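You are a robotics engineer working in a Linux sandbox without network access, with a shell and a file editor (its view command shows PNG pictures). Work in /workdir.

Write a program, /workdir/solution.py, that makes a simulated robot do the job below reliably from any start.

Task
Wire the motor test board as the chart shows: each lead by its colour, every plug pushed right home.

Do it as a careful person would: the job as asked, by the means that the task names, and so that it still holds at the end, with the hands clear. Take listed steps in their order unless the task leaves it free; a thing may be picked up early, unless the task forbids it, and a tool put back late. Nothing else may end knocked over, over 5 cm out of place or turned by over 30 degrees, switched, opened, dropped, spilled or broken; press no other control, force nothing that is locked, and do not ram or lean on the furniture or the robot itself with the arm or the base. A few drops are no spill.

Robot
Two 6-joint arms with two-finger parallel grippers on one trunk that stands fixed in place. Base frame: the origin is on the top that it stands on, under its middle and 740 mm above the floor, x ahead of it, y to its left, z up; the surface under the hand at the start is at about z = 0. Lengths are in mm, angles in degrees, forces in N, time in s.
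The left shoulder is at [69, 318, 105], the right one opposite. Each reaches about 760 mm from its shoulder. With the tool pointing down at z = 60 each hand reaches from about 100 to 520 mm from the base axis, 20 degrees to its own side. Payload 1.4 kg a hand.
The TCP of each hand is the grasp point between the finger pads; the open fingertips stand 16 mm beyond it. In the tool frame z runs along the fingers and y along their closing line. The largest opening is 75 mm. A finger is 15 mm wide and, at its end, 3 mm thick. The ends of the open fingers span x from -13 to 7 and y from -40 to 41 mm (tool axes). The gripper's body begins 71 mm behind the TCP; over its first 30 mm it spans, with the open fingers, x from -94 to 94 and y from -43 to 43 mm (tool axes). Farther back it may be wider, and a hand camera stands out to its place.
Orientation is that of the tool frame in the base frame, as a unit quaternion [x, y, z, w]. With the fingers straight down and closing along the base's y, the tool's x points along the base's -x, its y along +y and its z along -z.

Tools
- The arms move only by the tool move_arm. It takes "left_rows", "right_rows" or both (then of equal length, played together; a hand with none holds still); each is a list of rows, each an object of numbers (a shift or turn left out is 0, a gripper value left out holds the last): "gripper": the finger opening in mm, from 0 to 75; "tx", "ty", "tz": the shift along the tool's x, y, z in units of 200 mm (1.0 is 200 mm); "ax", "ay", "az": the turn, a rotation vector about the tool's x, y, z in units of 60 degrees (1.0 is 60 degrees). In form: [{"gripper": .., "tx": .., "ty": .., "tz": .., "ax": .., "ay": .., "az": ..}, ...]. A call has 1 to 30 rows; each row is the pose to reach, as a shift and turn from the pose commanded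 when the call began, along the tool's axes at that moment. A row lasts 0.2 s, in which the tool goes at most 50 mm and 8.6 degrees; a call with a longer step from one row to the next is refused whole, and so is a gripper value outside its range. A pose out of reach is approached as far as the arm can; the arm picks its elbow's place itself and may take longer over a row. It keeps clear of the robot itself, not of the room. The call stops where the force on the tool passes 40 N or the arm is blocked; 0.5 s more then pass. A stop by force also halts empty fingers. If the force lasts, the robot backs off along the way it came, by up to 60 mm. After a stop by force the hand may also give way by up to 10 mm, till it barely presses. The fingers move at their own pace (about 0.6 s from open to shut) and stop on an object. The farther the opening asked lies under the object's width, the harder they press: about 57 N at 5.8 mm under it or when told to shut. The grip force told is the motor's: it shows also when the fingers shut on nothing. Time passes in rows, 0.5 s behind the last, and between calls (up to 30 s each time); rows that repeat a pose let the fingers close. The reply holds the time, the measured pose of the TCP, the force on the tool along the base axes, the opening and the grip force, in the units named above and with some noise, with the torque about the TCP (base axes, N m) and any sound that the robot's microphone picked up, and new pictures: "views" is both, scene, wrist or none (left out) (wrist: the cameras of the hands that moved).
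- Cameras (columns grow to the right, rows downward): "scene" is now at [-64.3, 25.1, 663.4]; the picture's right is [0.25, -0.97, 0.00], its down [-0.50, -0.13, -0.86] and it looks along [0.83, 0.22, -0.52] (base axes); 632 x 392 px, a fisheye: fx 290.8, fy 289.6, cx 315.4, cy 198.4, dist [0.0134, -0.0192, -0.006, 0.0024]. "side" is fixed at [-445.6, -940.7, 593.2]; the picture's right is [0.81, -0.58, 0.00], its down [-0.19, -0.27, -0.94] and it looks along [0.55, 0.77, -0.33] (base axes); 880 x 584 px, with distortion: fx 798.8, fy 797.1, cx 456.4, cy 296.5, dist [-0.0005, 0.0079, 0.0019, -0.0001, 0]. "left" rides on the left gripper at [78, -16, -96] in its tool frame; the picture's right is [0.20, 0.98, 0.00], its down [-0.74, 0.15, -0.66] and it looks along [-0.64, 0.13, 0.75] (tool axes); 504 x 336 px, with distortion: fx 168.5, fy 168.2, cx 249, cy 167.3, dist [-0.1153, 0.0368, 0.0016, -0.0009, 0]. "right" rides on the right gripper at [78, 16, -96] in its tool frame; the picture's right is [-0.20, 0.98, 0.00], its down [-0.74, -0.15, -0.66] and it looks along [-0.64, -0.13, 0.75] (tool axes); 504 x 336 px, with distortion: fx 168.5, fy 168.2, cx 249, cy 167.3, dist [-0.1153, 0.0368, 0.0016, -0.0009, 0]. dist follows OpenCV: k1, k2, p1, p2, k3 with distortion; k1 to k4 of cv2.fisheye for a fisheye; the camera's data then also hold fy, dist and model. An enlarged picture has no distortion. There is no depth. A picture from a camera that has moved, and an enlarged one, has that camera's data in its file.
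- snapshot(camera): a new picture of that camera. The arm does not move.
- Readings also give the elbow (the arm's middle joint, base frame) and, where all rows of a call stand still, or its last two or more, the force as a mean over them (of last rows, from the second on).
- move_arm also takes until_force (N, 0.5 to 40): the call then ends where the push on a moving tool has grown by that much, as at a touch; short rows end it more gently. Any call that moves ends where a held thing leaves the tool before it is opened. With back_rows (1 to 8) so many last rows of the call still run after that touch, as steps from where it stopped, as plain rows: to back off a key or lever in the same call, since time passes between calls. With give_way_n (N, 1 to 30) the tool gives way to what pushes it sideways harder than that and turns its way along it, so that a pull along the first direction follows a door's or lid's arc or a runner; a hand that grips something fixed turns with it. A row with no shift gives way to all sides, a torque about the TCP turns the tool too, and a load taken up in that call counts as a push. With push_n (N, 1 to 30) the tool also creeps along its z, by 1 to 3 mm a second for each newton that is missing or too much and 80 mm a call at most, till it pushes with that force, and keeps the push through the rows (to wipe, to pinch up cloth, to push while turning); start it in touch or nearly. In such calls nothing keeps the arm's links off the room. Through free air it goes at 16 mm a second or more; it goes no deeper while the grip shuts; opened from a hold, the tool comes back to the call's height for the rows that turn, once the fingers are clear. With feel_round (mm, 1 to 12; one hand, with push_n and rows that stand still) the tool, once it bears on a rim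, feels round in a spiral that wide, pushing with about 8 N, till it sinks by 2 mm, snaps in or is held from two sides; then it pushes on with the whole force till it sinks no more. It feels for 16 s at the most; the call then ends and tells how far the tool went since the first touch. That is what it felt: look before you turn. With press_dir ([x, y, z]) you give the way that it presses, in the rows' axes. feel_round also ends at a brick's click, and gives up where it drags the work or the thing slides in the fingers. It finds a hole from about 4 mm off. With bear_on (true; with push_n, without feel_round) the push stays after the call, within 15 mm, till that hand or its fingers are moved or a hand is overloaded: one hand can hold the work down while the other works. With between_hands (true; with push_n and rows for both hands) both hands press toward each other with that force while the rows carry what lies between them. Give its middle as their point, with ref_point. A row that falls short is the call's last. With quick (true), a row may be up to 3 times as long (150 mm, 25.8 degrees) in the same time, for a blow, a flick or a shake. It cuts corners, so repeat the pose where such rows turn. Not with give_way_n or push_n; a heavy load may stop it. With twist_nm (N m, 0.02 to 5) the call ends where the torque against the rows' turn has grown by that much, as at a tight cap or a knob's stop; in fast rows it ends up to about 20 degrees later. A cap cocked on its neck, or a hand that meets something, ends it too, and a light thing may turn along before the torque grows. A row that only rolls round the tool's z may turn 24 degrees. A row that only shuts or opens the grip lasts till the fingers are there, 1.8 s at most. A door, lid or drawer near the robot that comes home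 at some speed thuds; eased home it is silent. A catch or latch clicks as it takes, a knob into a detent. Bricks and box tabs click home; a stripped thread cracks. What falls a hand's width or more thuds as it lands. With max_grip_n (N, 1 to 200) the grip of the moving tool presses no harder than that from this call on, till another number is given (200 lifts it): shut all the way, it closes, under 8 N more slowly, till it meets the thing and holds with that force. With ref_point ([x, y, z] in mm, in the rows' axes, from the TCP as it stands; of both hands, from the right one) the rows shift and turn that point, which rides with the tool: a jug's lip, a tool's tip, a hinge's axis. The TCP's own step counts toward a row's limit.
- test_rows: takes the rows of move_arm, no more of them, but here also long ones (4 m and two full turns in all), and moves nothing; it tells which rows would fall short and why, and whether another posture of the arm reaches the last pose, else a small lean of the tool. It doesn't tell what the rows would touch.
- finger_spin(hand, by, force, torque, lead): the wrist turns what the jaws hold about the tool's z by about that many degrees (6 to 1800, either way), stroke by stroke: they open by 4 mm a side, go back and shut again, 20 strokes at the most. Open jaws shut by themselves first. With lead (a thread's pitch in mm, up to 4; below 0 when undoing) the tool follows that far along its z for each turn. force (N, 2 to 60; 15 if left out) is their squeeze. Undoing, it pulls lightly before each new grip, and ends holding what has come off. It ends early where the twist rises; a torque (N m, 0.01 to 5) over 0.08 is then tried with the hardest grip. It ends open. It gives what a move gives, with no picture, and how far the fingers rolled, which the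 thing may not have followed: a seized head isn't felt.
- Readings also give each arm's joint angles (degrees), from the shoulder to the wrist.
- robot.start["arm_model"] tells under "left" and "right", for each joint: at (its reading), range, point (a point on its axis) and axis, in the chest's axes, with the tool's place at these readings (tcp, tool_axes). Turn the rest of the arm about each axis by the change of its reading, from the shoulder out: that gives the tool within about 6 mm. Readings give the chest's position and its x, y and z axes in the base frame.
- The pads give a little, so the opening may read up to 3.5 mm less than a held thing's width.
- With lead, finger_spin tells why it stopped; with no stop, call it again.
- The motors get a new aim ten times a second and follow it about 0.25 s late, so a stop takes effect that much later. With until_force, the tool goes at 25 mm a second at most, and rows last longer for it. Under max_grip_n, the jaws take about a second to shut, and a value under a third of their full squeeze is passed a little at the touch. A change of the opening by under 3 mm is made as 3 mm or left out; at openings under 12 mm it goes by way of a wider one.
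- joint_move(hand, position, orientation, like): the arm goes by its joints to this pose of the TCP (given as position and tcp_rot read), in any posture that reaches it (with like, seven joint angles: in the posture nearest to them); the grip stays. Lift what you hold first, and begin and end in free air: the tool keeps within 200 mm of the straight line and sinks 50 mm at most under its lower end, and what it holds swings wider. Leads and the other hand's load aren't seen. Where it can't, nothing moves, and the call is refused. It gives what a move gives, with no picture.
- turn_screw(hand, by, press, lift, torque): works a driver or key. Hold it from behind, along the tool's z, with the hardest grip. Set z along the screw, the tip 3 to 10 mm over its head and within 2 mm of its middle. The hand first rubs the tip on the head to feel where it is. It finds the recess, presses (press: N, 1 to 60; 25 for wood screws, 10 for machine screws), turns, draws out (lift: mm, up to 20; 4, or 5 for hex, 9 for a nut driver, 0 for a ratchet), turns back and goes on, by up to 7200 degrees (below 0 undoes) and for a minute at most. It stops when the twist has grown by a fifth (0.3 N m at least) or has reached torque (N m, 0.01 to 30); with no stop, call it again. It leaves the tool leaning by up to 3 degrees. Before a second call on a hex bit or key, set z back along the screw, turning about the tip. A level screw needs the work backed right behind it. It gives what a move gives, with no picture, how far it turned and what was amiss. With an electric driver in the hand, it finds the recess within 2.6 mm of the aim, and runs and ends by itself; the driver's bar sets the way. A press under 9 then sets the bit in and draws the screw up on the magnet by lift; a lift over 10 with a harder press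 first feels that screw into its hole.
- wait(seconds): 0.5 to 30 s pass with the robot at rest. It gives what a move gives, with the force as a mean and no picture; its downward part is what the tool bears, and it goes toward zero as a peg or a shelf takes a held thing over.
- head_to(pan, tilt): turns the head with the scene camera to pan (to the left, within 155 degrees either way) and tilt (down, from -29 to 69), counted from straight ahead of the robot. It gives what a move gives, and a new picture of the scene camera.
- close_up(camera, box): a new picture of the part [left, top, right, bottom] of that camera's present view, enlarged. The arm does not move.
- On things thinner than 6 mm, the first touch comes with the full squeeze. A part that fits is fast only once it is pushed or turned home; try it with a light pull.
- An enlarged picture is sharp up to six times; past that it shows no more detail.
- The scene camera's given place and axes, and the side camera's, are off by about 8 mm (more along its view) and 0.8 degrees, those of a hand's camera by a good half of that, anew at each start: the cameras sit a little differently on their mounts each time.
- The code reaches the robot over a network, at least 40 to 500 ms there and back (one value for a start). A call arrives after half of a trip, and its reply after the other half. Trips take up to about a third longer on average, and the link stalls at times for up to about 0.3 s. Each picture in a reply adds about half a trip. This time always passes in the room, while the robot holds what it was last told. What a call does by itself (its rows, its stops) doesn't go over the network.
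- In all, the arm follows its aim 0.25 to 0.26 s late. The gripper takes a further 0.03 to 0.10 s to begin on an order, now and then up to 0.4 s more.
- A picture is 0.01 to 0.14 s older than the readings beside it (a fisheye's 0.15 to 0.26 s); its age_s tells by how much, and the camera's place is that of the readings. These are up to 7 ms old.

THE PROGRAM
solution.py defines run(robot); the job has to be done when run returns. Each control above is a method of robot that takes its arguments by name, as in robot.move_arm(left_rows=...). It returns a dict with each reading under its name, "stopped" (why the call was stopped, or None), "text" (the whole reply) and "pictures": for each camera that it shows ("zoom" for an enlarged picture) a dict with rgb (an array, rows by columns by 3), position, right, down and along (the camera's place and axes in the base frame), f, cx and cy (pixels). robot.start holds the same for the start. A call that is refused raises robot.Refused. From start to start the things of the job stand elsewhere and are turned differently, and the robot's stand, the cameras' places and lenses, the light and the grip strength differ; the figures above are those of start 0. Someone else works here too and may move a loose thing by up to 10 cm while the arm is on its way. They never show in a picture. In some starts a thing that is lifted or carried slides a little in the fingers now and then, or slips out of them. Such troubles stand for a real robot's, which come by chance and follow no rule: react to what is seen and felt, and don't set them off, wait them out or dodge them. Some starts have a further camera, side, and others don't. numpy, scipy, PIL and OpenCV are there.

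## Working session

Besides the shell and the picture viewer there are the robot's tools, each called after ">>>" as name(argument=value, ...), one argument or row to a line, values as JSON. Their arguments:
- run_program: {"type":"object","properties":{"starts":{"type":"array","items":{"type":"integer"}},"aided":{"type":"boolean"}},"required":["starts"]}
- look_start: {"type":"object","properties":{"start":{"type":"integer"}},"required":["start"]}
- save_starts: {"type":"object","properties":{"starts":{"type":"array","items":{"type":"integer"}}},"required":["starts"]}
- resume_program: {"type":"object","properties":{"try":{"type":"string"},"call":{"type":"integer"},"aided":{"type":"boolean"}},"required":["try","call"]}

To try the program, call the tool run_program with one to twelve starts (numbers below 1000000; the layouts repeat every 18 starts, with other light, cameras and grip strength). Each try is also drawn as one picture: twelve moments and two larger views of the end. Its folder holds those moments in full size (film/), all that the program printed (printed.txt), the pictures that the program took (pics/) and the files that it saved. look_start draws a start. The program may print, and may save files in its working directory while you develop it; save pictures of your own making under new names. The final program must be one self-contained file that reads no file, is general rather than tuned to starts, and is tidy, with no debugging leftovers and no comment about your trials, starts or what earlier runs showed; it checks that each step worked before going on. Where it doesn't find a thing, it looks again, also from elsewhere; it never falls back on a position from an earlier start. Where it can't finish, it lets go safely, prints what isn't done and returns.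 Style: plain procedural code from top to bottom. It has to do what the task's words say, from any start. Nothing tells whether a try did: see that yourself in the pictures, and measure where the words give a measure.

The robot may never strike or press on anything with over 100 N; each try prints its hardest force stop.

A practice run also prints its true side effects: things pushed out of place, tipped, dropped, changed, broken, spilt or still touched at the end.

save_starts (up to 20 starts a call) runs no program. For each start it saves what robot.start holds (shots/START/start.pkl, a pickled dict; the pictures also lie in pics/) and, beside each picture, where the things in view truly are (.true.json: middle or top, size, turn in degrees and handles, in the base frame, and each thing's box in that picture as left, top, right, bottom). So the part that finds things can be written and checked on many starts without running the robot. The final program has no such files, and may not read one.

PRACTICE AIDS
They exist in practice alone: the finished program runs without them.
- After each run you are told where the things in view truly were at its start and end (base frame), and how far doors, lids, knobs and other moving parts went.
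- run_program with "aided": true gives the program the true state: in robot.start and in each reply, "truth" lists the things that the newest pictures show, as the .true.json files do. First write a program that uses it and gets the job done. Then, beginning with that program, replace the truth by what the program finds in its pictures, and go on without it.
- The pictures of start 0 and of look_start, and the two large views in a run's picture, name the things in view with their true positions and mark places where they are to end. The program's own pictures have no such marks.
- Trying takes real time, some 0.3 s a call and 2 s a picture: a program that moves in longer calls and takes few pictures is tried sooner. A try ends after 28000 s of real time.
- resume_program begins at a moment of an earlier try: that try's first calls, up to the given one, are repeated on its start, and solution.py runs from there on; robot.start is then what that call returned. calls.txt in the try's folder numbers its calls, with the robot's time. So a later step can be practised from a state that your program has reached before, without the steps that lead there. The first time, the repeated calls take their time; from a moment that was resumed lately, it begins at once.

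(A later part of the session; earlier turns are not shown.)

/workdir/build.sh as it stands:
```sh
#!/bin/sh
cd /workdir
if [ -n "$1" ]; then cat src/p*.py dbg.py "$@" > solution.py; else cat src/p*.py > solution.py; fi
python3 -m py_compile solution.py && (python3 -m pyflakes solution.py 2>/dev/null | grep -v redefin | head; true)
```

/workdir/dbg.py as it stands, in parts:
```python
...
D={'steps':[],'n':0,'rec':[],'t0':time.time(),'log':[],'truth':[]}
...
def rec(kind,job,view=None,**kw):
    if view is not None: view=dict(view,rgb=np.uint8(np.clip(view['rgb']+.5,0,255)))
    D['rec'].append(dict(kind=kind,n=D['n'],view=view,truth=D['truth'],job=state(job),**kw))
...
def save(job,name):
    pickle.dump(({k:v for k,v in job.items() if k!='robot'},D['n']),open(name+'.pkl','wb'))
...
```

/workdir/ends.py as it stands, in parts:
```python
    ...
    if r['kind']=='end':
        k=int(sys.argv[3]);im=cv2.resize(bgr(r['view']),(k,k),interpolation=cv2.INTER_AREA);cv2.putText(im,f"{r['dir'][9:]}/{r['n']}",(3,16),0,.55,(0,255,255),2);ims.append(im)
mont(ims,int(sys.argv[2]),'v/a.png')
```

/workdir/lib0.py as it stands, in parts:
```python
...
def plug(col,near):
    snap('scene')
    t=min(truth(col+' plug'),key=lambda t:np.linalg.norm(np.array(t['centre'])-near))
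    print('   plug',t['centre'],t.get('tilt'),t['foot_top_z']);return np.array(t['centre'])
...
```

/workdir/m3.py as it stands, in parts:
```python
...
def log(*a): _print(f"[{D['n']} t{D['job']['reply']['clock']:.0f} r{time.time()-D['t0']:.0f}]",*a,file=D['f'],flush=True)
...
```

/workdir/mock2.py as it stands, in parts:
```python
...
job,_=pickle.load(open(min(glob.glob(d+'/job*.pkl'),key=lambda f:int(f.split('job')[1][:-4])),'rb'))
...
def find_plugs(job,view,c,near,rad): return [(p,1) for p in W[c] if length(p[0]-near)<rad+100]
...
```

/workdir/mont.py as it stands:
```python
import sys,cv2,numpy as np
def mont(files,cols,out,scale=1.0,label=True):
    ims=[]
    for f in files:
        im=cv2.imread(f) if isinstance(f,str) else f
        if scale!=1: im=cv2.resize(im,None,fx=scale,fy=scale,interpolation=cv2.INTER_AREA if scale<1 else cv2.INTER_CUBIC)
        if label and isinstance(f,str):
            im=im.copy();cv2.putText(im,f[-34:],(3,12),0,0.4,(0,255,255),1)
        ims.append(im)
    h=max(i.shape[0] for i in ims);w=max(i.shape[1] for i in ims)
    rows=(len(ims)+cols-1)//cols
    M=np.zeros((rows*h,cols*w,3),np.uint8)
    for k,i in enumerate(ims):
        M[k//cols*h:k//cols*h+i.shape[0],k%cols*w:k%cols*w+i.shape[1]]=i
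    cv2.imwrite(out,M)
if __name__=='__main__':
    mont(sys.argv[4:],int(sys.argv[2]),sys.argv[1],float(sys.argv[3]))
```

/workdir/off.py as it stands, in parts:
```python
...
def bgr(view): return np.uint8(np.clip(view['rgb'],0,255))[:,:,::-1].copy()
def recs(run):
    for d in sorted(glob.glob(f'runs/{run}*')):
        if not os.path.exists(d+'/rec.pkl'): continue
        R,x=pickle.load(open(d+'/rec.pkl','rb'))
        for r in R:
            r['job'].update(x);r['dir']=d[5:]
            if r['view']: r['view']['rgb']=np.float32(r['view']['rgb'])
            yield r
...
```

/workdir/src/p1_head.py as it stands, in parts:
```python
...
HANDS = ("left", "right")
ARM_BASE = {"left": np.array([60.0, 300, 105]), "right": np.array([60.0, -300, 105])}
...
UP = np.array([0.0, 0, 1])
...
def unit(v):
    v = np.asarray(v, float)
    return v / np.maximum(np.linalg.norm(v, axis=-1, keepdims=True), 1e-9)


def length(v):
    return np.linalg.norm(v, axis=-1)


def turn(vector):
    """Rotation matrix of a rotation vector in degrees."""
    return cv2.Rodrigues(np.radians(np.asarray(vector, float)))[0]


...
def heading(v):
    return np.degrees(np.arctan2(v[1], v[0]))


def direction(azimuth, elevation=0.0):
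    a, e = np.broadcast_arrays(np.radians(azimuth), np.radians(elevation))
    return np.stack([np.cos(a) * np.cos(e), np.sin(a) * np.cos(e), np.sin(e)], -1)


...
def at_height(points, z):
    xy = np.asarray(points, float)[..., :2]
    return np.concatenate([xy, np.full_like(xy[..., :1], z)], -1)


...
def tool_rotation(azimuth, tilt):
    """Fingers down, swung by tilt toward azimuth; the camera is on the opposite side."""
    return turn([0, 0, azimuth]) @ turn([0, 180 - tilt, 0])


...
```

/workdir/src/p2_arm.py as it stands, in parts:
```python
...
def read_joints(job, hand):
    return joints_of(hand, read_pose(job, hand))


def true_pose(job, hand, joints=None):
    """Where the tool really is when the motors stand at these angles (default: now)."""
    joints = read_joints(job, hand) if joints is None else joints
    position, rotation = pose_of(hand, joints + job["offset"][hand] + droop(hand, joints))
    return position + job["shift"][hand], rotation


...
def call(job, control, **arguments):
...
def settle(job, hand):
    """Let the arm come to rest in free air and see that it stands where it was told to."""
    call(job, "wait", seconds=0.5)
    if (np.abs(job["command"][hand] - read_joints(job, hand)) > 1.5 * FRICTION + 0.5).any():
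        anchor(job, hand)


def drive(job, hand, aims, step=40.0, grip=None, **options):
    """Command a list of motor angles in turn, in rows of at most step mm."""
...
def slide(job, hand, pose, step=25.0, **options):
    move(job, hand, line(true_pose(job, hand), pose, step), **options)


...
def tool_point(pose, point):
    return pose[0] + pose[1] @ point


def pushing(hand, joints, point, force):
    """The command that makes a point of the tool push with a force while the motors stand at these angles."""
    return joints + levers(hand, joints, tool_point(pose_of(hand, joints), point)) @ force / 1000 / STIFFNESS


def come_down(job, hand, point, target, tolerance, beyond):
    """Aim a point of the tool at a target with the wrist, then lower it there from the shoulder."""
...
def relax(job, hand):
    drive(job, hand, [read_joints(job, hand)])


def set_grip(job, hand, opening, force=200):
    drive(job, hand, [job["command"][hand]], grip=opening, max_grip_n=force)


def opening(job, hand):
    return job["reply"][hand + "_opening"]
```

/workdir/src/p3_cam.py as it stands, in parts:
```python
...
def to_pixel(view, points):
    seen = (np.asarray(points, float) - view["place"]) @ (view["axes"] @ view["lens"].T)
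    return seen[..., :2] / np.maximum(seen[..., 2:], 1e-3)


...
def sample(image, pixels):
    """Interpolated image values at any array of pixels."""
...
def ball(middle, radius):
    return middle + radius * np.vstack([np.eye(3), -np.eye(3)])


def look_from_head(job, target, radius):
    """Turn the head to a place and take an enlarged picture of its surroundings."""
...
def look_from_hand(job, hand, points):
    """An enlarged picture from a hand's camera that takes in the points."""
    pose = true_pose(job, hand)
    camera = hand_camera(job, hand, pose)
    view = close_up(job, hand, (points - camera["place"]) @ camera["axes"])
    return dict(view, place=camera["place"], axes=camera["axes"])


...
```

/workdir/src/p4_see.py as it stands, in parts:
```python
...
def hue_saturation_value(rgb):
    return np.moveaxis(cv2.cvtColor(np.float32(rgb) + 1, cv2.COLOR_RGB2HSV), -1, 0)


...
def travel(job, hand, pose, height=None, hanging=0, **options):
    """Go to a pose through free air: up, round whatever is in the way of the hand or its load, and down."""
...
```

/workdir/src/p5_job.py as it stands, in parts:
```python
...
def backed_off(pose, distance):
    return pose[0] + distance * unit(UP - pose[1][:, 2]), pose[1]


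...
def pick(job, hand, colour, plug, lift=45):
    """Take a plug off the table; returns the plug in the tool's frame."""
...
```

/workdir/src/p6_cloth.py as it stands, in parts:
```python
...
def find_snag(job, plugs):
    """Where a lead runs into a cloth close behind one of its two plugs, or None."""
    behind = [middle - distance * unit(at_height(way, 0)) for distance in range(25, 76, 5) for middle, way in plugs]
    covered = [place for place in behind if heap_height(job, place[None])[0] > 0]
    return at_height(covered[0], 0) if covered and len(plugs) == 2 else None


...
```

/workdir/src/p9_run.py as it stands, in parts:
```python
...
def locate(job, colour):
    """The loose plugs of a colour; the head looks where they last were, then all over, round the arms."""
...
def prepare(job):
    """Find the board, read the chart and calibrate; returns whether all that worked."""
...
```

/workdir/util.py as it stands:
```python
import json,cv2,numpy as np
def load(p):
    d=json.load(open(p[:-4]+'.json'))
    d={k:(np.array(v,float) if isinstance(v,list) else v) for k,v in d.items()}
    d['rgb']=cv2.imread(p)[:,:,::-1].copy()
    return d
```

>>> run_program(
  starts=[17,10,4,16],
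  aided=true,
)

```text
start 17: the program ran to its end; ended at 189 s after 117 calls; force stops 0; side effects: dust cloth was pushed out of place; patch green b is still touched; picture: runs/038_start17/film.png
truly, at the start (base frame, mm): red lead middle [190.0, 789.0, 3.0]; red plug middle [195.0, 705.0, 6.0], turned 17.0 degrees; red plug middle [235.0, 718.0, 6.0], turned -162.0 degrees; black lead middle [306.0, 782.0, 3.0]; black plug middle [281.0, 701.0, 6.0], turned -4.0 degrees; black plug middle [323.0, 699.0, 6.0], turned 178.0 degrees; blue lead middle [371.0, 806.0, 3.0]; blue plug middle [358.0, 723.0, 6.0], turned 5.0 degrees; blue plug middle [400.0, 727.0, 6.0], turned -174.0 degrees; yellow lead middle [417.0, 709.0, 3.0]; yellow plug middle [403.0, 625.0, 6.0], turned 35.0 degrees; yellow plug middle [438.0, 649.0, 6.0], turned -144.0 degrees; green lead middle [395.0, -247.0, 4.0]; green plug middle [380.0, -164.0, 7.0], turned -62.0 degrees; green plug middle [422.0, -167.0, 6.0], turned 177.0 degrees; white lead middle [553.0, -343.0, 3.0]
truly, at the end (base frame, mm): red lead middle [190.0, 789.0, 3.0]; red plug middle [195.0, 705.0, 6.0], turned 17.0 degrees; red plug middle [235.0, 718.0, 6.0], turned -162.0 degrees; black lead middle [306.0, 782.0, 3.0]; black plug middle [281.0, 701.0, 6.0], turned -4.0 degrees; black plug middle [323.0, 699.0, 6.0], turned 178.0 degrees; blue lead middle [371.0, 806.0, 3.0]; blue plug middle [358.0, 723.0, 6.0], turned 5.0 degrees; blue plug middle [400.0, 727.0, 6.0], turned -174.0 degrees; yellow lead middle [417.0, 709.0, 3.0]; yellow plug middle [403.0, 625.0, 6.0], turned 35.0 degrees; yellow plug middle [438.0, 649.0, 6.0], turned -144.0 degrees; green lead middle [218.0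, -26.0, 87.0]; green plug middle [226.0, -25.0, 10.0], turned -8.0 degrees; green plug middle [193.0, 84.0, 154.0], turned 180.0 degrees; white lead middle [553.0, -343.0, 3.0]

start 10: the program ran to its end; ended at 240 s after 139 calls; force stops 0; side effects: patch green b is still touched; picture: runs/038_start10/film.png
truly, at the start (base frame, mm): red lead middle [122.0, 686.0, 3.0]; red plug middle [103.0, 604.0, 6.0], turned 1.0 degrees; red plug middle [145.0, 605.0, 6.0], turned -178.0 degrees; black lead middle [267.0, 716.0, 3.0]; black plug middle [238.0, 636.0, 6.0], turned -7.0 degrees; black plug middle [280.0, 632.0, 6.0], turned 175.0 degrees; blue lead middle [370.0, 630.0, 3.0]; blue plug middle [317.0, 564.0, 6.0], turned -25.0 degrees; blue plug middle [355.0, 547.0, 6.0], turned 156.0 degrees; yellow lead middle [451.0, 638.0, 3.0]; yellow plug middle [424.0, 558.0, 6.0], turned -5.0 degrees; yellow plug middle [465.0, 555.0, 6.0], turned 176.0 degrees; green lead middle [430.0, -394.0, 4.0]; green plug middle [423.0, -307.0, 8.0], turned -59.0 degrees; green plug middle [471.0, -322.0, 6.0], turned 166.0 degrees; white lead middle [587.0, -361.0, 3.0]
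truly, at the end (base frame, mm): red lead middle [122.0, 686.0, 3.0]; red plug middle [103.0, 604.0, 6.0], turned 1.0 degrees; red plug middle [145.0, 605.0, 6.0], turned -178.0 degrees; black lead middle [267.0, 716.0, 3.0]; black plug middle [238.0, 636.0, 6.0], turned -7.0 degrees; black plug middle [280.0, 632.0, 6.0], turned 175.0 degrees; blue lead middle [370.0, 630.0, 3.0]; blue plug middle [317.0, 564.0, 6.0], turned -25.0 degrees; blue plug middle [355.0, 547.0, 6.0], turned 156.0 degrees; yellow lead middle [451.0, 638.0, 3.0]; yellow plug middle [424.0, 558.0, 6.0], turned -5.0 degrees; yellow plug middle [465.0, 555.0, 6.0], turned 176.0 degrees; green lead middle [287.0, -162.0, 95.0]; green plug middle [289.0, -252.0, 18.0], turned 66.0 degrees; green plug middle [248.0, -39.0, 154.0], turned -11.0 degrees; white lead middle [587.0, -361.0, 3.0]

start 4: the program ran to its end; ended at 195 s after 139 calls; force stops 0; side effects: dust cloth was pushed out of place; patch green b is still touched; picture: runs/038_start4/film.png
truly, at the start (base frame, mm): red lead middle [209.0, 629.0, 3.0]; red plug middle [157.0, 562.0, 6.0], turned -24.0 degrees; red plug middle [195.0, 545.0, 6.0], turned 157.0 degrees; black lead middle [292.0, 651.0, 3.0]; black plug middle [277.0, 568.0, 6.0], turned 3.0 degrees; black plug middle [320.0, 571.0, 6.0], turned -173.0 degrees; blue lead middle [287.0, 553.0, 3.0]; blue plug middle [317.0, 474.0, 6.0], turned 34.0 degrees; blue plug middle [351.0, 498.0, 6.0], turned -144.0 degrees; yellow lead middle [547.0, 502.0, 3.0]; yellow plug middle [532.0, 419.0, 6.0], turned 4.0 degrees; yellow plug middle [574.0, 422.0, 6.0], turned -175.0 degrees; green lead middle [376.0, -387.0, 3.0]; green plug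 middle [377.0, -304.0, 7.0], turned -57.0 degrees; green plug middle [420.0, -313.0, 6.0], turned 165.0 degrees; white lead middle [590.0, -499.0, 3.0]
truly, at the end (base frame, mm): red lead middle [209.0, 629.0, 3.0]; red plug middle [157.0, 562.0, 6.0], turned -24.0 degrees; red plug middle [195.0, 545.0, 6.0], turned 157.0 degrees; black lead middle [292.0, 651.0, 3.0]; black plug middle [277.0, 568.0, 6.0], turned 3.0 degrees; black plug middle [320.0, 571.0, 6.0], turned -173.0 degrees; blue lead middle [287.0, 553.0, 3.0]; blue plug middle [317.0, 474.0, 6.0], turned 34.0 degrees; blue plug middle [351.0, 498.0, 6.0], turned -144.0 degrees; yellow lead middle [547.0, 502.0, 3.0]; yellow plug middle [532.0, 419.0, 6.0], turned 4.0 degrees; yellow plug middle [574.0, 422.0, 6.0], turned -175.0 degrees; green lead middle [230.0, -153.0, 87.0]; green plug middle [271.0, -267.0, 14.0], turned -152.0 degrees; green plug middle [211.0, -33.0, 156.0], turned -22.0 degrees; white lead middle [590.0, -499.0, 3.0]

start 16: the program ran to its end; ended at 192 s after 140 calls; force stops 0; side effects: patch green b is still touched; picture: runs/038_start16/film.png
truly, at the start (base frame, mm): red lead middle [146.0, 707.0, 4.0]; red plug middle [117.0, 626.0, 6.0], turned 173.0 degrees; red plug middle [159.0, 624.0, 6.0], turned 177.0 degrees; black lead middle [203.0, 699.0, 3.0]; black plug middle [230.0, 619.0, 6.0], turned -140.0 degrees; black plug middle [266.0, 642.0, 6.0], turned -147.0 degrees; blue lead middle [383.0, 635.0, 3.0]; blue plug middle [329.0, 571.0, 6.0], turned -26.0 degrees; blue plug middle [367.0, 553.0, 6.0], turned 155.0 degrees; yellow lead middle [495.0, 581.0, 3.0]; yellow plug middle [485.0, 497.0, 6.0], turned 7.0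 degrees; yellow plug middle [527.0, 503.0, 6.0], turned -172.0 degrees; green lead middle [367.0, -369.0, 3.0]; green plug middle [375.0, -285.0, 7.0], turned -70.0 degrees; green plug middle [415.0, -300.0, 6.0], turned 159.0 degrees; white lead middle [552.0, -370.0, 3.0]
truly, at the end (base frame, mm): red lead middle [146.0, 707.0, 4.0]; red plug middle [117.0, 626.0, 6.0], turned 173.0 degrees; red plug middle [159.0, 624.0, 6.0], turned 177.0 degrees; black lead middle [203.0, 699.0, 3.0]; black plug middle [230.0, 619.0, 6.0], turned -140.0 degrees; black plug middle [266.0, 642.0, 6.0], turned -147.0 degrees; blue lead middle [383.0, 635.0, 3.0]; blue plug middle [329.0, 571.0, 6.0], turned -26.0 degrees; blue plug middle [367.0, 553.0, 6.0], turned 155.0 degrees; yellow lead middle [495.0, 581.0, 3.0]; yellow plug middle [485.0, 497.0, 6.0], turned 7.0 degrees; yellow plug middle [527.0, 503.0, 6.0], turned -172.0 degrees; green lead middle [245.0, -135.0, 93.0]; green plug middle [284.0, -254.0, 17.0], turned 37.0 degrees; green plug middle [217.0, -10.0, 156.0], turned -61.0 degrees; white lead middle [552.0, -370.0, 3.0]
```

```bash
cd /workdir && for s in 17 10 4 16; do echo "## $s"; grep -E "pull|snag|>>|!!" runs/038_start$s/log.txt | cut -c1-130; done; H=280 OMP_NUM_THREADS=1 python3 - <<'E'
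from off import *
ims=[]
for s in (17,10,4,16):
    R=[r for r in recs(f'038_start{s}') if r['dir']==f'038_start{s}' and r['kind']=='end'][-4:]
    ims.append(np.hstack([cv2.resize(bgr(r['view']),(400,400),interpolation=cv2.INTER_AREA) for r in R]))
cv2.imwrite('v/a.png',np.vstack(ims))
E
```

```text
## 17
[81 t133 r90] snag [ 375.2 -211.7    0. ] [np.float64(67.0), np.float64(55.0)]
[96 t163 r116]   pull 260.0 259.0 -8.0 [ 3.  0. -1.] 10.3
[97 t164 r119]   pull 280.0 279.0 -7.0 [4. 0. 1.] 10.3
[98 t165 r123]   pull 295.0 294.0 -1.0 [4. 0. 0.] 10.3
[101 t168 r130]   pull 310.0 310.0 -5.0 [3. 0. 0.] 10.3
[102 t169 r133]   pull 325.0 325.0 -4.0 [ 3.  0. -1.] 10.3
[103 t170 r135]   pull 340.0 340.0 -4.0 [ 3. -1.  0.] 10.3
[106 t173 r140]   pull 355.0 355.0 -4.0 [ 3.  1. -1.] 10.3
[107 t174 r143]   pull 369.0 370.0 -2.0 [ 3.  0. -1.] 10.3
[108 t176 r145]   pull 385.0 386.0 -3.0 [3. 1. 0.] 10.3
[109 t176 r147]   pull 400.0 400.0 -4.0 [ 3.  0. -1.] 10.3
## 10
[81 t140 r92] snag [ 421.7 -347.2    0. ] [np.float64(35.0), np.float64(52.0)]
[104 t181 r128] snag [ 414.8 -323.     0. ]
[118 t212 r157]   pull 260.0 259.0 -9.0 [ 1. -1. 19.] 10.2
[119 t213 r161]   pull 280.0 278.0 -11.0 [ 1. -1. 18.] 10.2
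[120 t214 r165]   pull 295.0 288.0 -10.0 [ 2. -2. 18.] 10.2
[123 t218 r176]   pull 310.0 298.0 -13.0 [ 1. -2. 18.] 10.2
[124 t219 r181]   pull 325.0 312.0 -11.0 [-1.  0. 18.] 10.2
[125 t220 r185]   pull 340.0 323.0 -17.0 [-1.  2. 18.] 10.2
[128 t224 r197]   pull 355.0 336.0 -16.0 [-2.  3. 18.] 10.2
[129 t225 r201]   pull 370.0 348.0 -19.0 [-3.  4. 18.] 10.2
[130 t226 r205]   pull 385.0 364.0 -12.0 [-2.  5. 18.] 10.2
[131 t228 r210]   pull 400.0 377.0 -16.0 [-3.  6. 16.] 10.2
## 4
[80 t113 r83] snag [ 364.8 -347.4    0. ] [np.float64(45.0), np.float64(65.0)]
[102 t146 r114] snag [ 358.  -334.5    0. ]
[118 t174 r140]   pull 260.0 257.0 -6.0 [ 1. -1. 18.] 10.4
[119 t175 r143]   pull 280.0 272.0 -10.0 [ 2. -2. 18.] 10.4
[120 t176 r146]   pull 295.0 284.0 -12.0 [ 1.  0. 18.] 10.4
[123 t178 r159]   pull 310.0 295.0 -17.0 [ 0.  1. 18.] 10.4
[124 t179 r165]   pull 325.0 308.0 -19.0 [-1.  1. 17.] 10.4
[125 t180 r172]   pull 340.0 322.0 -14.0 [-2.  3. 18.] 10.4
[128 t183 r187]   pull 355.0 336.0 -17.0 [-2.  4. 16.] 10.4
[129 t184 r195]   pull 370.0 350.0 -16.0 [-3.  7. 18.] 10.4
[130 t185 r203]   pull 385.0 362.0 -17.0 [-3.  7. 14.] 10.4
[131 t186 r208]   pull 400.0 375.0 -18.0 [-4.  7. 16.] 10.4
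## 16
[80 t113 r83] snag [ 357.4 -324.7    0. ] [np.float64(57.0), np.float64(40.0)]
[102 t143 r114] snag [ 354.9 -291.8    0. ]
[119 t171 r142]   pull 260.0 253.0 -9.0 [ 2. -1. 18.] 10.5
[120 t172 r146]   pull 280.0 269.0 -14.0 [ 0.  0. 17.] 10.5
[121 t172 r153]   pull 295.0 278.0 -16.0 [ 1.  0. 18.] 10.5
[124 t175 r179]   pull 310.0 290.0 -15.0 [ 0.  0. 16.] 10.5
[125 t176 r190]   pull 325.0 307.0 -8.0 [-1.  1. 15.] 10.5
[126 t177 r200]   pull 340.0 317.0 -19.0 [-2.  4. 16.] 10.5
[129 t179 r216]   pull 355.0 327.0 -19.0 [-4.  7. 17.] 10.5
[130 t180 r220]   pull 370.0 339.0 -16.0 [-3.  8. 16.] 10.5
[131 t182 r225]   pull 384.0 357.0 -16.0 [-2.  8. 14.] 10.5
[132 t183 r229]   pull 400.0 370.0 -17.0 [-3.  7. 14.] 10.5
```

View /workdir/v/a.png

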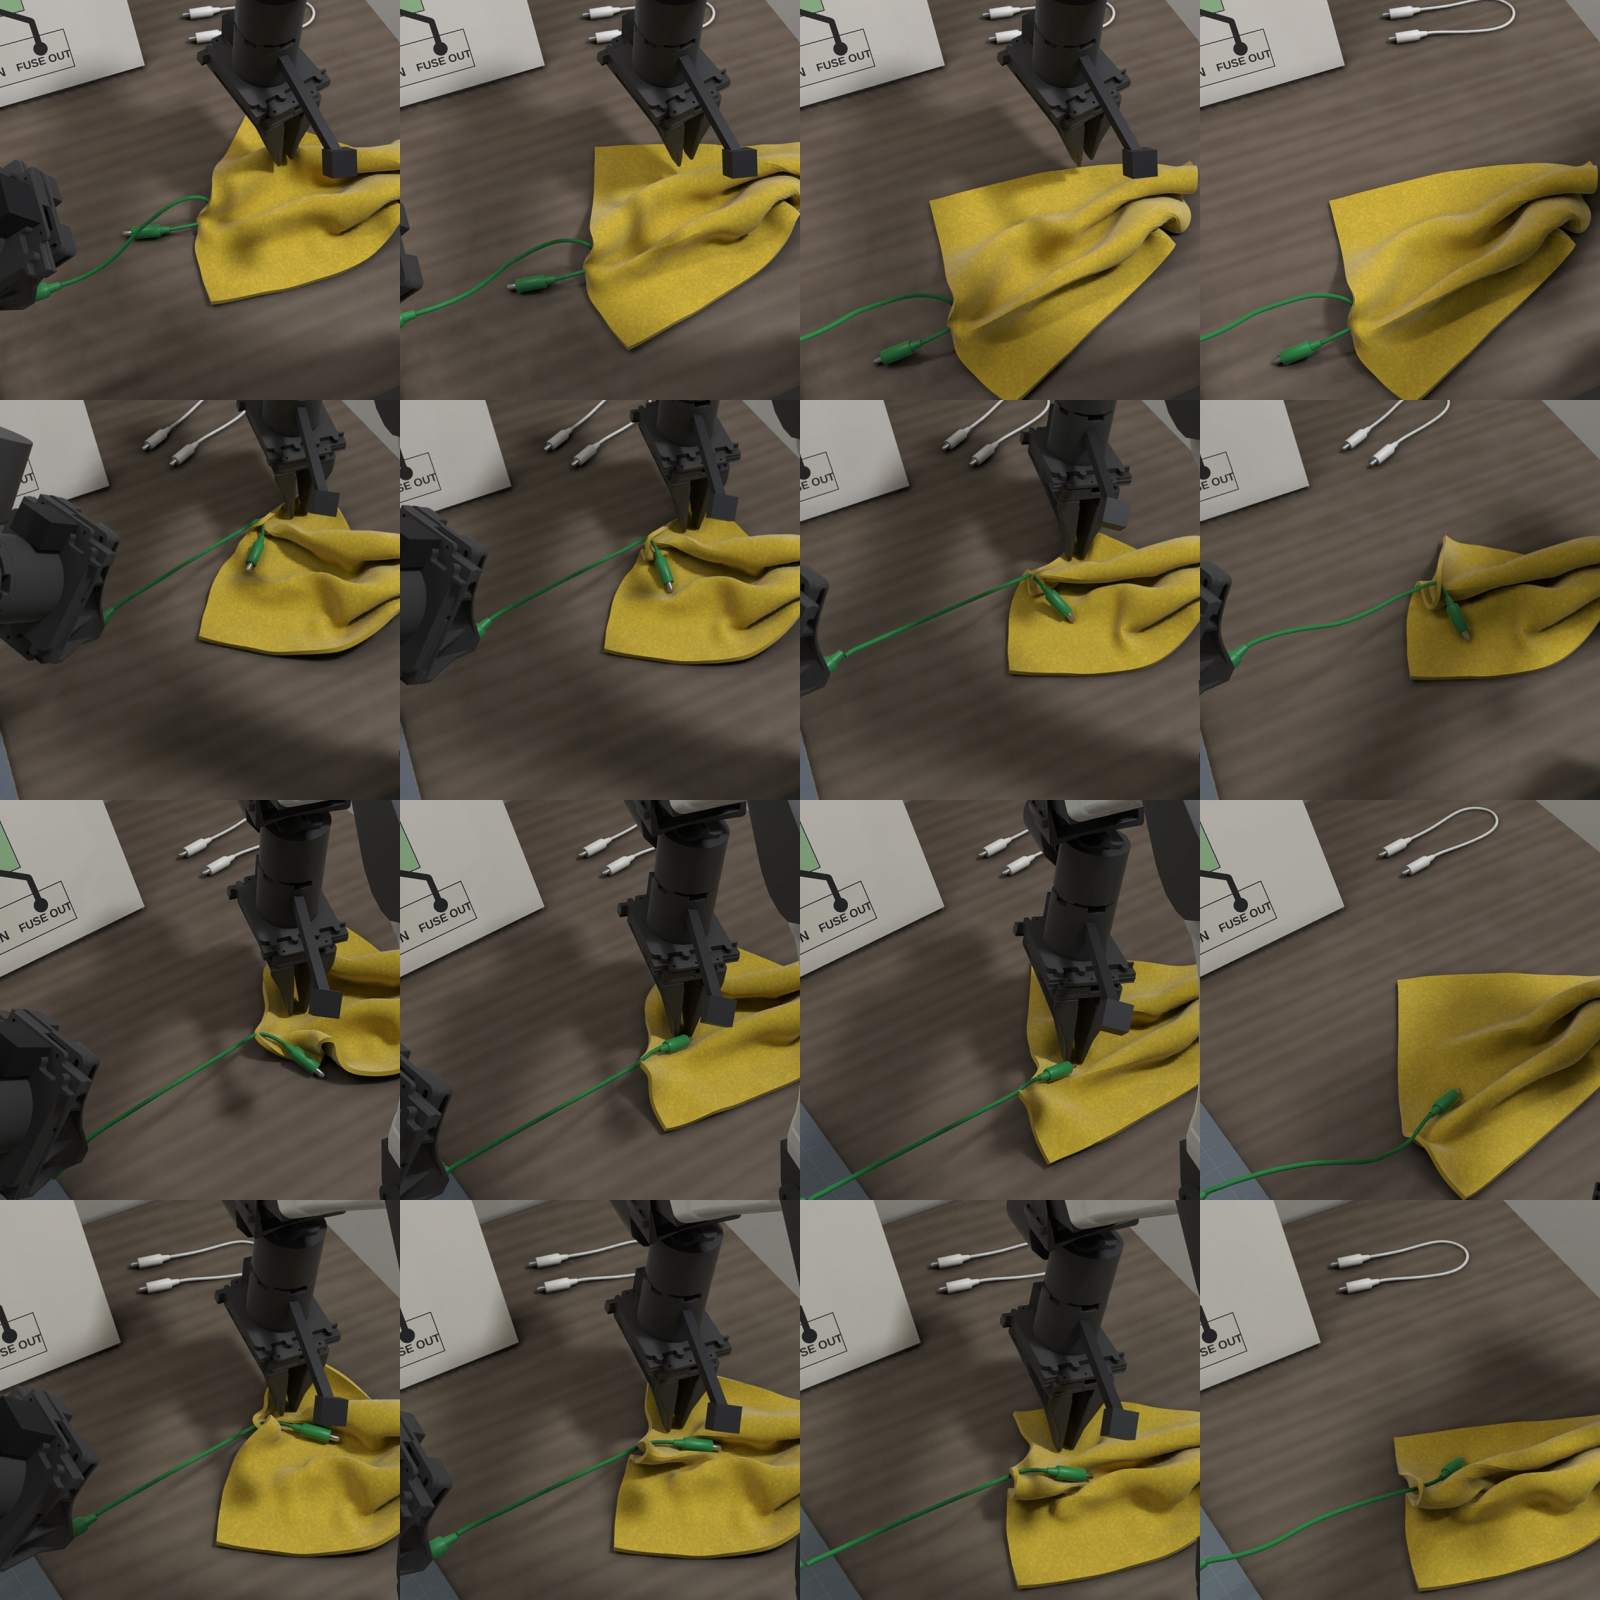

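```bash
cd /workdir && OMP_NUM_THREADS=1 python3 cloth.py 038_start17 038_start10 038_start4 038_start16 2>&1 | tail -5; cat cloth.py | head -30; cat mock2.py; cat off.py
```

```text
# python3 cloth.py RUN : top views of the yellow cloth at start and end, with centroid shift
from off import *
B=pickle.load(open('boards.pkl','rb'));ims=[]
for d in sorted(sum((glob.glob(f'runs/{a}*') for a in sys.argv[1:]),[])):
    b=B[int(d.split('start')[1])%18];g=level_grid((b[0]-260,b[1]-700),(b[0]+220,b[1]-200),2.5,12)[::-1,::-1];C=[]
    F=sorted(glob.glob(d+'/pics/*_scene.png'),key=lambda f:int(f.split('/')[-1].split('_')[0]))
    import json
    F=[f for f in F if abs(wrap(heading(load(f)['along'])-heading(g[100,100]+[64,-25,0])))<30] if len(F)<60 else [f for f in F[:25]+F[-60:] if abs(wrap(heading(load(f)['along'])-heading(g[100,100]+[64,-25,0])))<30]
    for f in(F[0],F[-1]):
        p=load(f);v=as_view(p);rays=((g-v['place'])@v['axes']).reshape(1,-1,3)
        u=cv2.fisheye.projectPoints(rays,np.zeros(3),np.zeros(3),v['lens'],np.array(p['dist'],float))[0].reshape(g.shape[:2]+(2,))
        im=sample(p['rgb'],u);h,s,_=hue_saturation_value(im);m=ndimage.binary_opening((s>.55)&(abs(h-45)<15),iterations=3);C.append(g[m].mean(0)[:2])
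        im=im[...,::-1].copy()
        if len(C)==1: cs=cv2.findContours(np.uint8(m),0,1)[0]
        else: cv2.drawContours(im,cs,-1,(255,0,255),1)
        cv2.putText(im,d[5:] if len(C)==1 else f'{(C[1]-C[0]).round()}',(3,16),0,.5,(0,255,255),2);ims.append(im)
mont(ims,8,'v/a.png')
# run the built solution.py (with hooks) against the mock robot: python3 mock2.py RUNDIR
import sys,os,json,glob
src=open('mock.py').read();exec(open('solution.py').read())
exec(src[src.index('class Mock'):src.index('def touch_and_look')].replace("sys._getframe(3).f_code.co_name=='pull_out'","'pull_out' in [f.name for f in traceback.extract_stack()]"))
d='/workdir/runs/'+sys.argv[1]
job,_=pickle.load(open(min(glob.glob(d+'/job*.pkl'),key=lambda f:int(f.split('job')[1][:-4])),'rb'))
job['robot']=Mock(job);job['robot'].start=dict(job['reply'],pictures=job['whole'])
for k,v in new_job(job['robot']).items(): job.setdefault(k,v)
T=sum((json.load(open(f))['things'] for f in glob.glob(f"shots/{int(d.split('start')[1])%18}/pics/*scene.true.json")),[]);W={}
for c in COLOURS:
    l=[np.array(t['centre']) for t in T if t['name']==c+' lead'][0];P=[np.array(t['centre']) for t in T if t['name']==c+' plug'] or [l+[0,82,3]]
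    W[c]=[(p,unit(at_height(np.mean(P,0)-l,0))) for p in P]
os.makedirs('/tmp/mock',exist_ok=True);os.chdir('/tmp/mock')
def find_plugs(job,view,c,near,rad): return [(p,1) for p in W[c] if length(p[0]-near)<rad+100]
def fit_held(v,c,held,*a): return held,.5
def touch_and_look(job,h,held,c,v,s,az,side): travel(job,h,upright_pose(held,az,s+12*UP));return held,s
def find_heaps(job): pass
def track_board(job): pass
def inspect(job): [park(job,h) for h in HANDS]
def _p(r,job,h,held,c,t): W[c]=[(job['last seen'][c][0],unit(at_height(true_pose(job,h)[1]@held[1],0)))]
def _l(r,job,h,c,s): p=job['last seen'][c][0];W[c]=[(p,unit(at_height(p-socket_place(job['board'],s[0]),0)))]
def _d(r,job,h,c,p): W[c]=[(at_height(job['last seen'][c][0],6),q[1]) if q is p else q for q in W[c]]
hook('put_down',_p);hook('lay_other_plug',_l);hook('draw_out',_d)
main(job);print=_print;print('mock ok',D['n'],[l[:90] for l in open('log.txt') if '!!' in l])
import glob,pickle,time,os,sys
exec(''.join(open(f).read() for f in sorted(glob.glob('src/p*.py'))))
from util import load
from mont import mont
np.set_printoptions(precision=1,suppress=True,linewidth=200)
def draw_plug(im,view,plug,col=(255,0,255)):
    m,w=plug;side=unit(np.cross(w,m-view['place']))
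    P=np.vstack([m+PLUG_ALONG[:,None]*w+PLUG_RADIUS[:,None]*side,(m+PLUG_ALONG[:,None]*w-PLUG_RADIUS[:,None]*side)[::-1]])
    cv2.polylines(im,[np.int32(np.clip(to_pixel(view,P),-9999,9999)*16)],True,col,1,16,4)
def bgr(view): return np.uint8(np.clip(view['rgb'],0,255))[:,:,::-1].copy()
def recs(run):
    for d in sorted(glob.glob(f'runs/{run}*')):
        if not os.path.exists(d+'/rec.pkl'): continue
        R,x=pickle.load(open(d+'/rec.pkl','rb'))
        for r in R:
            r['job'].update(x);r['dir']=d[5:]
            if r['view']: r['view']['rgb']=np.float32(r['view']['rgb'])
            yield r
def tplugs(r,c): return [np.array(t['centre']) for t in r['truth'] if t['name']==c+' plug']

def draw_board(im,view,board):
    for x0,x1,y0,y1,z in [PLATE,*BLOCKS,*MOTORS]:
        P=from_board(board,np.array([[x0,y0,z],[x1,y0,z],[x1,y1,z],[x0,y1,z],[x0,y0,z]]));P=np.vstack([np.linspace(a,b,40) for a,b in zip(P,P[1:])])
        for u in to_pixel(view,P)[in_picture(view,P)]: cv2.circle(im,tuple(np.int32(u)),1,(0,255,255),-1)
def crop(im,view,p,mm,size=336):
    u=to_pixel(view,p);k=size/2/(mm*view['lens'][0,0]/length(p-view['place']));return cv2.warpAffine(im,np.array([[k,0,size/2-k*u[0]],[0,k,size/2-k*u[1]]]),(size,size))
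```

>>> save_starts(
  starts=[35,53,71],
)

```text
shots/35: start.pkl, pics/000_scene.true.json, pics/000_right.true.json, pics/000_left.true.json, pics/000_side.true.json
shots/53: start.pkl, pics/000_scene.true.json, pics/000_right.true.json, pics/000_left.true.json, pics/000_side.true.json
shots/71: start.pkl, pics/000_scene.true.json, pics/000_right.true.json, pics/000_left.true.json, pics/000_side.true.json
```

```bash
cd /workdir && cat > m9.py <<'E'
def variant(job,starts):
    return int(np.argmin([length(np.array(pickle.load(open(f'/workdir/shots/{s}/start.pkl','rb'))['pictures']['scene']['position'])-job['eye']) for s in starts]))
def hem_behind(view,plug):
    way=unit(at_height(plug[1],0));P=at_height(plug[0],4)-np.arange(22,90)[:,None]*way
    h,s,_=hue_saturation_value(sample(view['rgb'],to_pixel(view,P[:,None]+np.array([-5,5])[:,None]*np.cross(UP,way))))
    return P[((s>.5)&(abs(h-45)<25)).all(1).argmax()]
def main(job):
    D['job']=job;D['f']=open('log.txt','w');D['c']=c='green'
    if not job['wiring']: prepare(job)
    V=int(os.environ.get('V',variant(job,(17,35,53,71))));log('variant',V)
    L,R=HANDS;tip=np.array([1.,0,16])
    plugs=locate(job,c);snag=find_snag(job,plugs);near,far=sorted(plugs,key=lambda p:length(p[0]-snag))
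    def pic(): rec('end',job,look_from_head(job,true_pose(job,R)[0],110))
    def hpic(): rec('end',job,look_from_hand(job,R,ball(tool_point(true_pose(job,R),tip),45)))
    def st(w): log('  pull',length(true_pose(job,L)[0]-true_pose(job,R)[0])//1,np.array(job['reply']['left_ft_force'])@w//1,np.array(job['reply']['right_ft_force'])//1,true_pose(job,R)[0]-snag,opening(job,L),opening(job,R))
    pick(job,L,c,far,14);az=heading(ARM_BASE[L]-snag);rot=true_pose(job,L)[1]
    slide(job,L,(snag+190*direction(az-10,25),rot),20)
    r=tool_rotation(heading(snag-ARM_BASE[R]),5);travel(job,R,(snag+55*UP,r),grip=50);settle(job,R)
    v=look_from_hand(job,R,ball(snag+20*near[1],60));rec('end',job,v)
    near=min(find_plugs(job,v,c,near[0],55),key=lambda p:length(p[0][0]-near[0]))[0];snag=at_height(hem_behind(v,near),0);log('snag',snag,length(snag-near[0]))
    out=unit(at_height(near[1],0))
    call(job,'wait',seconds=.5);save(job,f"job{D['n']}")
    try:
        if V<2:
            spot=snag-6*out;r=tool_rotation(heading(out),14)
            travel(job,R,(spot+30*UP-r@tip,r),grip=12);come_down(job,R,tip,spot+3*UP,1.5,4);j0=read_joints(job,R)
            drive(job,R,[pushing(R,j0,tip,-24*UP)],step=8);hpic()
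            w=direction(az,(40,62)[V]);rot=tool_rotation(az+180,55)
            slide(job,L,(snag+195*w,rot),20);st(w)
            for d in range(210,301,15):
                slide(job,L,(snag+d*w,rot),20);st(w)
                if d in(225,255): hpic()
                if d==255: drive(job,R,[pushing(R,j0,tip,-24*UP-6*direction(az))],step=8)
            pic()
        else:
            spot=snag-22*out+(28*np.cross(UP,out) if V==2 else 16*np.cross(UP,out));r=tool_rotation(heading(out)-(0 if V==2 else 90),14)
            travel(job,R,(spot+30*UP-r@tip,r),grip=44);come_down(job,R,tip,spot+3*UP,1.5,4);j0=read_joints(job,R)
            drive(job,R,[pushing(R,j0,tip,-6*UP)],step=8);set_grip(job,R,0);relax(job,R);hpic()
            slide(job,R,(spot+50*UP,r));hold=snag+100*UP;slide(job,R,(hold,tool_rotation(az,50) if V==2 else turn(60*np.cross(direction(az),UP))@r));hpic();j0=read_joints(job,R)
            w=direction(az,10);rot=tool_rotation(az+180,55)
            slide(job,L,(hold+215*w,rot),20);st(w)
            for k,d in enumerate(range(230,321,15)):
                slide(job,L,(hold+d*w,rot),20);drive(job,R,[pushing(R,j0,tip,-4*k*w)],step=8);st(w)
                if k==3: hpic()
            pic()
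    except Trouble as t: log('T',t);pic()
    relax(job,L);relax(job,R);set_grip(job,R,30);slide(job,R,backed_off(true_pose(job,R),50));pic()
E
./build.sh m3.py m9.py && for v in 0 1 2 3; do V=$v OMP_NUM_THREADS=1 timeout 300 python3 mock2.py 038_start17 | tail -5; tail -n 3 /tmp/mock/log.txt; done
cat > pics.py <<'E'
# python3 pics.py RUNPREFIX height [n] : all 'end' views, one row per run
from off import *
H=int(sys.argv[2]);rows={}
for r in recs(sys.argv[1]):
    if r['kind']=='end':
        im=bgr(r['view']);g=min(2.2,110/np.median(im));im=np.uint8(np.clip(im*max(g,1),0,255));h,w=im.shape[:2];im=im[:,(w-h)//2:(w+h)//2] if os.environ.get('SQ') else im
        im=cv2.resize(im,None,fx=H/h,fy=H/h,interpolation=cv2.INTER_AREA);cv2.putText(im,f"{r['dir'][9:]}/{r['n']}",(3,16),0,.5,(0,0,255),2);rows.setdefault(r['dir'],[]).append(im)
rows=[np.hstack(r[-int(sys.argv[3]):] if len(sys.argv)>3 else r) for r in rows.values()];W=max(r.shape[1] for r in rows)
cv2.imwrite('v/a.png',np.vstack([np.pad(r,((0,0),(0,W-r.shape[1]),(0,0))) for r in rows]))
E
```

```text
mock ok 58 []
[54 t175 r1]    >> ['heard: snap'] 
[55 t176 r1]    >> ['heard: snap'] 
[56 t177 r1]    >> ['heard: snap'] 
mock ok 58 []
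[54 t175 r1]    >> ['heard: snap'] 
[55 t176 r1]    >> ['heard: snap'] 
[56 t177 r1]    >> ['heard: snap'] 
mock ok 68 []
[64 t186 r1]    >> ['heard: snap'] 
[65 t187 r1]    >> ['heard: snap'] 
[66 t189 r1]    >> ['heard: snap'] 
mock ok 68 []
[64 t184 r1]    >> ['heard: snap'] 
[65 t185 r1]    >> ['heard: snap'] 
[66 t186 r1]    >> ['heard: snap'] 
```

>>> run_program(
  starts=[17,35,53,71],
  aided=true,
)

```text
start 17: the program ran to its end; ended at 159 s after 93 calls; force stops 0; side effects: patch green b is still touched; picture: runs/040_start17/film.png
truly, at the start (base frame, mm): red lead middle [190.0, 789.0, 3.0]; red plug middle [195.0, 705.0, 6.0], turned 17.0 degrees; red plug middle [235.0, 718.0, 6.0], turned -162.0 degrees; black lead middle [306.0, 782.0, 3.0]; black plug middle [281.0, 701.0, 6.0], turned -4.0 degrees; black plug middle [323.0, 699.0, 6.0], turned 178.0 degrees; blue lead middle [371.0, 806.0, 3.0]; blue plug middle [358.0, 723.0, 6.0], turned 5.0 degrees; blue plug middle [400.0, 727.0, 6.0], turned -174.0 degrees; yellow lead middle [417.0, 709.0, 3.0]; yellow plug middle [403.0, 625.0, 6.0], turned 35.0 degrees; yellow plug middle [438.0, 649.0, 6.0], turned -144.0 degrees; green lead middle [395.0, -247.0, 4.0]; green plug middle [380.0, -164.0, 7.0], turned -62.0 degrees; green plug middle [422.0, -167.0, 6.0], turned 177.0 degrees; white lead middle [553.0, -343.0, 3.0]
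truly, at the end (base frame, mm): red lead middle [190.0, 789.0, 3.0]; red plug middle [195.0, 705.0, 6.0], turned 17.0 degrees; red plug middle [235.0, 718.0, 6.0], turned -162.0 degrees; black lead middle [306.0, 782.0, 3.0]; black plug middle [281.0, 701.0, 6.0], turned -4.0 degrees; black plug middle [323.0, 699.0, 6.0], turned 178.0 degrees; blue lead middle [371.0, 806.0, 3.0]; blue plug middle [358.0, 723.0, 6.0], turned 5.0 degrees; blue plug middle [400.0, 727.0, 6.0], turned -174.0 degrees; yellow lead middle [417.0, 709.0, 3.0]; yellow plug middle [403.0, 625.0, 6.0], turned 35.0 degrees; yellow plug middle [438.0, 649.0, 6.0], turned -144.0 degrees; green lead middle [348.0, -157.0, 34.0]; green plug middle [345.0, -117.0, 7.0], turned -18.0 degrees; green plug middle [319.0, -56.0, 64.0], turned -1.0 degrees; white lead middle [553.0, -343.0, 3.0]

start 35: the program ran to its end; ended at 126 s after 92 calls; force stops 0; side effects: patch green b is still touched; picture: runs/040_start35/film.png
truly, at the start (base frame, mm): red lead middle [190.0, 789.0, 3.0]; red plug middle [195.0, 705.0, 6.0], turned 17.0 degrees; red plug middle [235.0, 718.0, 6.0], turned -162.0 degrees; black lead middle [306.0, 782.0, 3.0]; black plug middle [281.0, 701.0, 6.0], turned -4.0 degrees; black plug middle [323.0, 699.0, 6.0], turned 178.0 degrees; blue lead middle [371.0, 806.0, 3.0]; blue plug middle [358.0, 723.0, 6.0], turned 5.0 degrees; blue plug middle [400.0, 727.0, 6.0], turned -174.0 degrees; yellow lead middle [417.0, 709.0, 3.0]; yellow plug middle [403.0, 625.0, 6.0], turned 35.0 degrees; yellow plug middle [438.0, 649.0, 6.0], turned -144.0 degrees; green lead middle [395.0, -247.0, 4.0]; green plug middle [380.0, -164.0, 7.0], turned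 -62.0 degrees; green plug middle [422.0, -167.0, 6.0], turned 177.0 degrees; white lead middle [553.0, -343.0, 3.0]
truly, at the end (base frame, mm): red lead middle [190.0, 789.0, 3.0]; red plug middle [195.0, 705.0, 6.0], turned 17.0 degrees; red plug middle [235.0, 718.0, 6.0], turned -162.0 degrees; black lead middle [306.0, 782.0, 3.0]; black plug middle [281.0, 701.0, 6.0], turned -4.0 degrees; black plug middle [323.0, 699.0, 6.0], turned 178.0 degrees; blue lead middle [371.0, 806.0, 3.0]; blue plug middle [358.0, 723.0, 6.0], turned 5.0 degrees; blue plug middle [400.0, 727.0, 6.0], turned -174.0 degrees; yellow lead middle [417.0, 709.0, 3.0]; yellow plug middle [403.0, 625.0, 6.0], turned 35.0 degrees; yellow plug middle [438.0, 649.0, 6.0], turned -144.0 degrees; green lead middle [350.0, -158.0, 28.0]; green plug middle [346.0, -121.0, 7.0], turned -24.0 degrees; green plug middle [319.0, -59.0, 60.0], turned 173.0 degrees; white lead middle [553.0, -343.0, 3.0]

start 53: the program ran to its end; ended at 170 s after 92 calls; force stops 0; side effects: patch green b is still touched; picture: runs/040_start53/film.png
truly, at the start (base frame, mm): red lead middle [190.0, 789.0, 3.0]; red plug middle [195.0, 705.0, 6.0], turned 17.0 degrees; red plug middle [235.0, 718.0, 6.0], turned -162.0 degrees; black lead middle [306.0, 782.0, 3.0]; black plug middle [281.0, 701.0, 6.0], turned -4.0 degrees; black plug middle [323.0, 699.0, 6.0], turned 178.0 degrees; blue lead middle [371.0, 806.0, 3.0]; blue plug middle [358.0, 723.0, 6.0], turned 5.0 degrees; blue plug middle [400.0, 727.0, 6.0], turned -174.0 degrees; yellow lead middle [417.0, 709.0, 3.0]; yellow plug middle [403.0, 625.0, 6.0], turned 35.0 degrees; yellow plug middle [438.0, 649.0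, 6.0], turned -144.0 degrees; green lead middle [395.0, -247.0, 4.0]; green plug middle [380.0, -164.0, 7.0], turned -62.0 degrees; green plug middle [422.0, -167.0, 6.0], turned 177.0 degrees; white lead middle [553.0, -343.0, 3.0]
truly, at the end (base frame, mm): red lead middle [190.0, 789.0, 3.0]; red plug middle [195.0, 705.0, 6.0], turned 17.0 degrees; red plug middle [235.0, 718.0, 6.0], turned -162.0 degrees; black lead middle [306.0, 782.0, 3.0]; black plug middle [281.0, 701.0, 6.0], turned -4.0 degrees; black plug middle [323.0, 699.0, 6.0], turned 178.0 degrees; blue lead middle [371.0, 806.0, 3.0]; blue plug middle [358.0, 723.0, 6.0], turned 5.0 degrees; blue plug middle [400.0, 727.0, 6.0], turned -174.0 degrees; yellow lead middle [417.0, 709.0, 3.0]; yellow plug middle [403.0, 625.0, 6.0], turned 35.0 degrees; yellow plug middle [438.0, 649.0, 6.0], turned -144.0 degrees; green lead middle [345.0, -158.0, 34.0]; green plug middle [345.0, -117.0, 7.0], turned -19.0 degrees; green plug middle [317.0, -59.0, 65.0], turned 0.0 degrees; white lead middle [553.0, -343.0, 3.0]

start 71: the program ran to its end; ended at 143 s after 93 calls; force stops 0; side effects: patch green b is still touched; picture: runs/040_start71/film.png
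truly, at the start (base frame, mm): red lead middle [190.0, 789.0, 3.0]; red plug middle [195.0, 705.0, 6.0], turned 17.0 degrees; red plug middle [235.0, 718.0, 6.0], turned -162.0 degrees; black lead middle [306.0, 782.0, 3.0]; black plug middle [281.0, 701.0, 6.0], turned -4.0 degrees; black plug middle [323.0, 699.0, 6.0], turned 178.0 degrees; blue lead middle [371.0, 806.0, 3.0]; blue plug middle [358.0, 723.0, 6.0], turned 5.0 degrees; blue plug middle [400.0, 727.0, 6.0], turned -174.0 degrees; yellow lead middle [417.0, 709.0, 3.0]; yellow plug middle [403.0, 625.0, 6.0], turned 35.0 degrees; yellow plug middle [438.0, 649.0, 6.0], turned -144.0 degrees; green lead middle [395.0, -247.0, 4.0]; green plug middle [380.0, -164.0, 7.0], turned -62.0 degrees; green plug middle [422.0, -167.0, 6.0], turned 177.0 degrees; white lead middle [553.0, -343.0, 3.0]
truly, at the end (base frame, mm): red lead middle [190.0, 789.0, 3.0]; red plug middle [195.0, 705.0, 6.0], turned 17.0 degrees; red plug middle [235.0, 718.0, 6.0], turned -162.0 degrees; black lead middle [306.0, 782.0, 3.0]; black plug middle [281.0, 701.0, 6.0], turned -4.0 degrees; black plug middle [323.0, 699.0, 6.0], turned 178.0 degrees; blue lead middle [371.0, 806.0, 3.0]; blue plug middle [358.0, 723.0, 6.0], turned 5.0 degrees; blue plug middle [400.0, 727.0, 6.0], turned -174.0 degrees; yellow lead middle [417.0, 709.0, 3.0]; yellow plug middle [403.0, 625.0, 6.0], turned 35.0 degrees; yellow plug middle [438.0, 649.0, 6.0], turned -144.0 degrees; green lead middle [345.0, -154.0, 33.0]; green plug middle [343.0, -116.0, 7.0], turned -20.0 degrees; green plug middle [315.0, -54.0, 64.0], turned 178.0 degrees; white lead middle [553.0, -343.0, 3.0]
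```

```bash
cd /workdir && for s in 17 35 53 71; do echo "## $s"; grep -E "pull|snag|>>|!!|vari|\] T " runs/039_start$s/log.txt | cut -d']' -f2- | cut -c1-130; done; SQ=1 OMP_NUM_THREADS=1 python3 pics.py 039 330
```

```text
## 17
## 35
## 53
## 71grep: runs/039_start17/log.txt: No such file or directory
grep: runs/039_start35/log.txt: No such file or directory
grep: runs/039_start53/log.txt: No such file or directory
grep: runs/039_start71/log.txt: No such file or directory
Traceback (most recent call last):
  File "/workdir/pics.py", line 8, in <module>
    rows=[np.hstack(r[-int(sys.argv[3]):] if len(sys.argv)>3 else r) for r in rows.values()];W=max(r.shape[1] for r in rows)
                                                                                               ~~~^^^^^^^^^^^^^^^^^^^^^^^^^^
ValueError: max() iterable argument is empty
```

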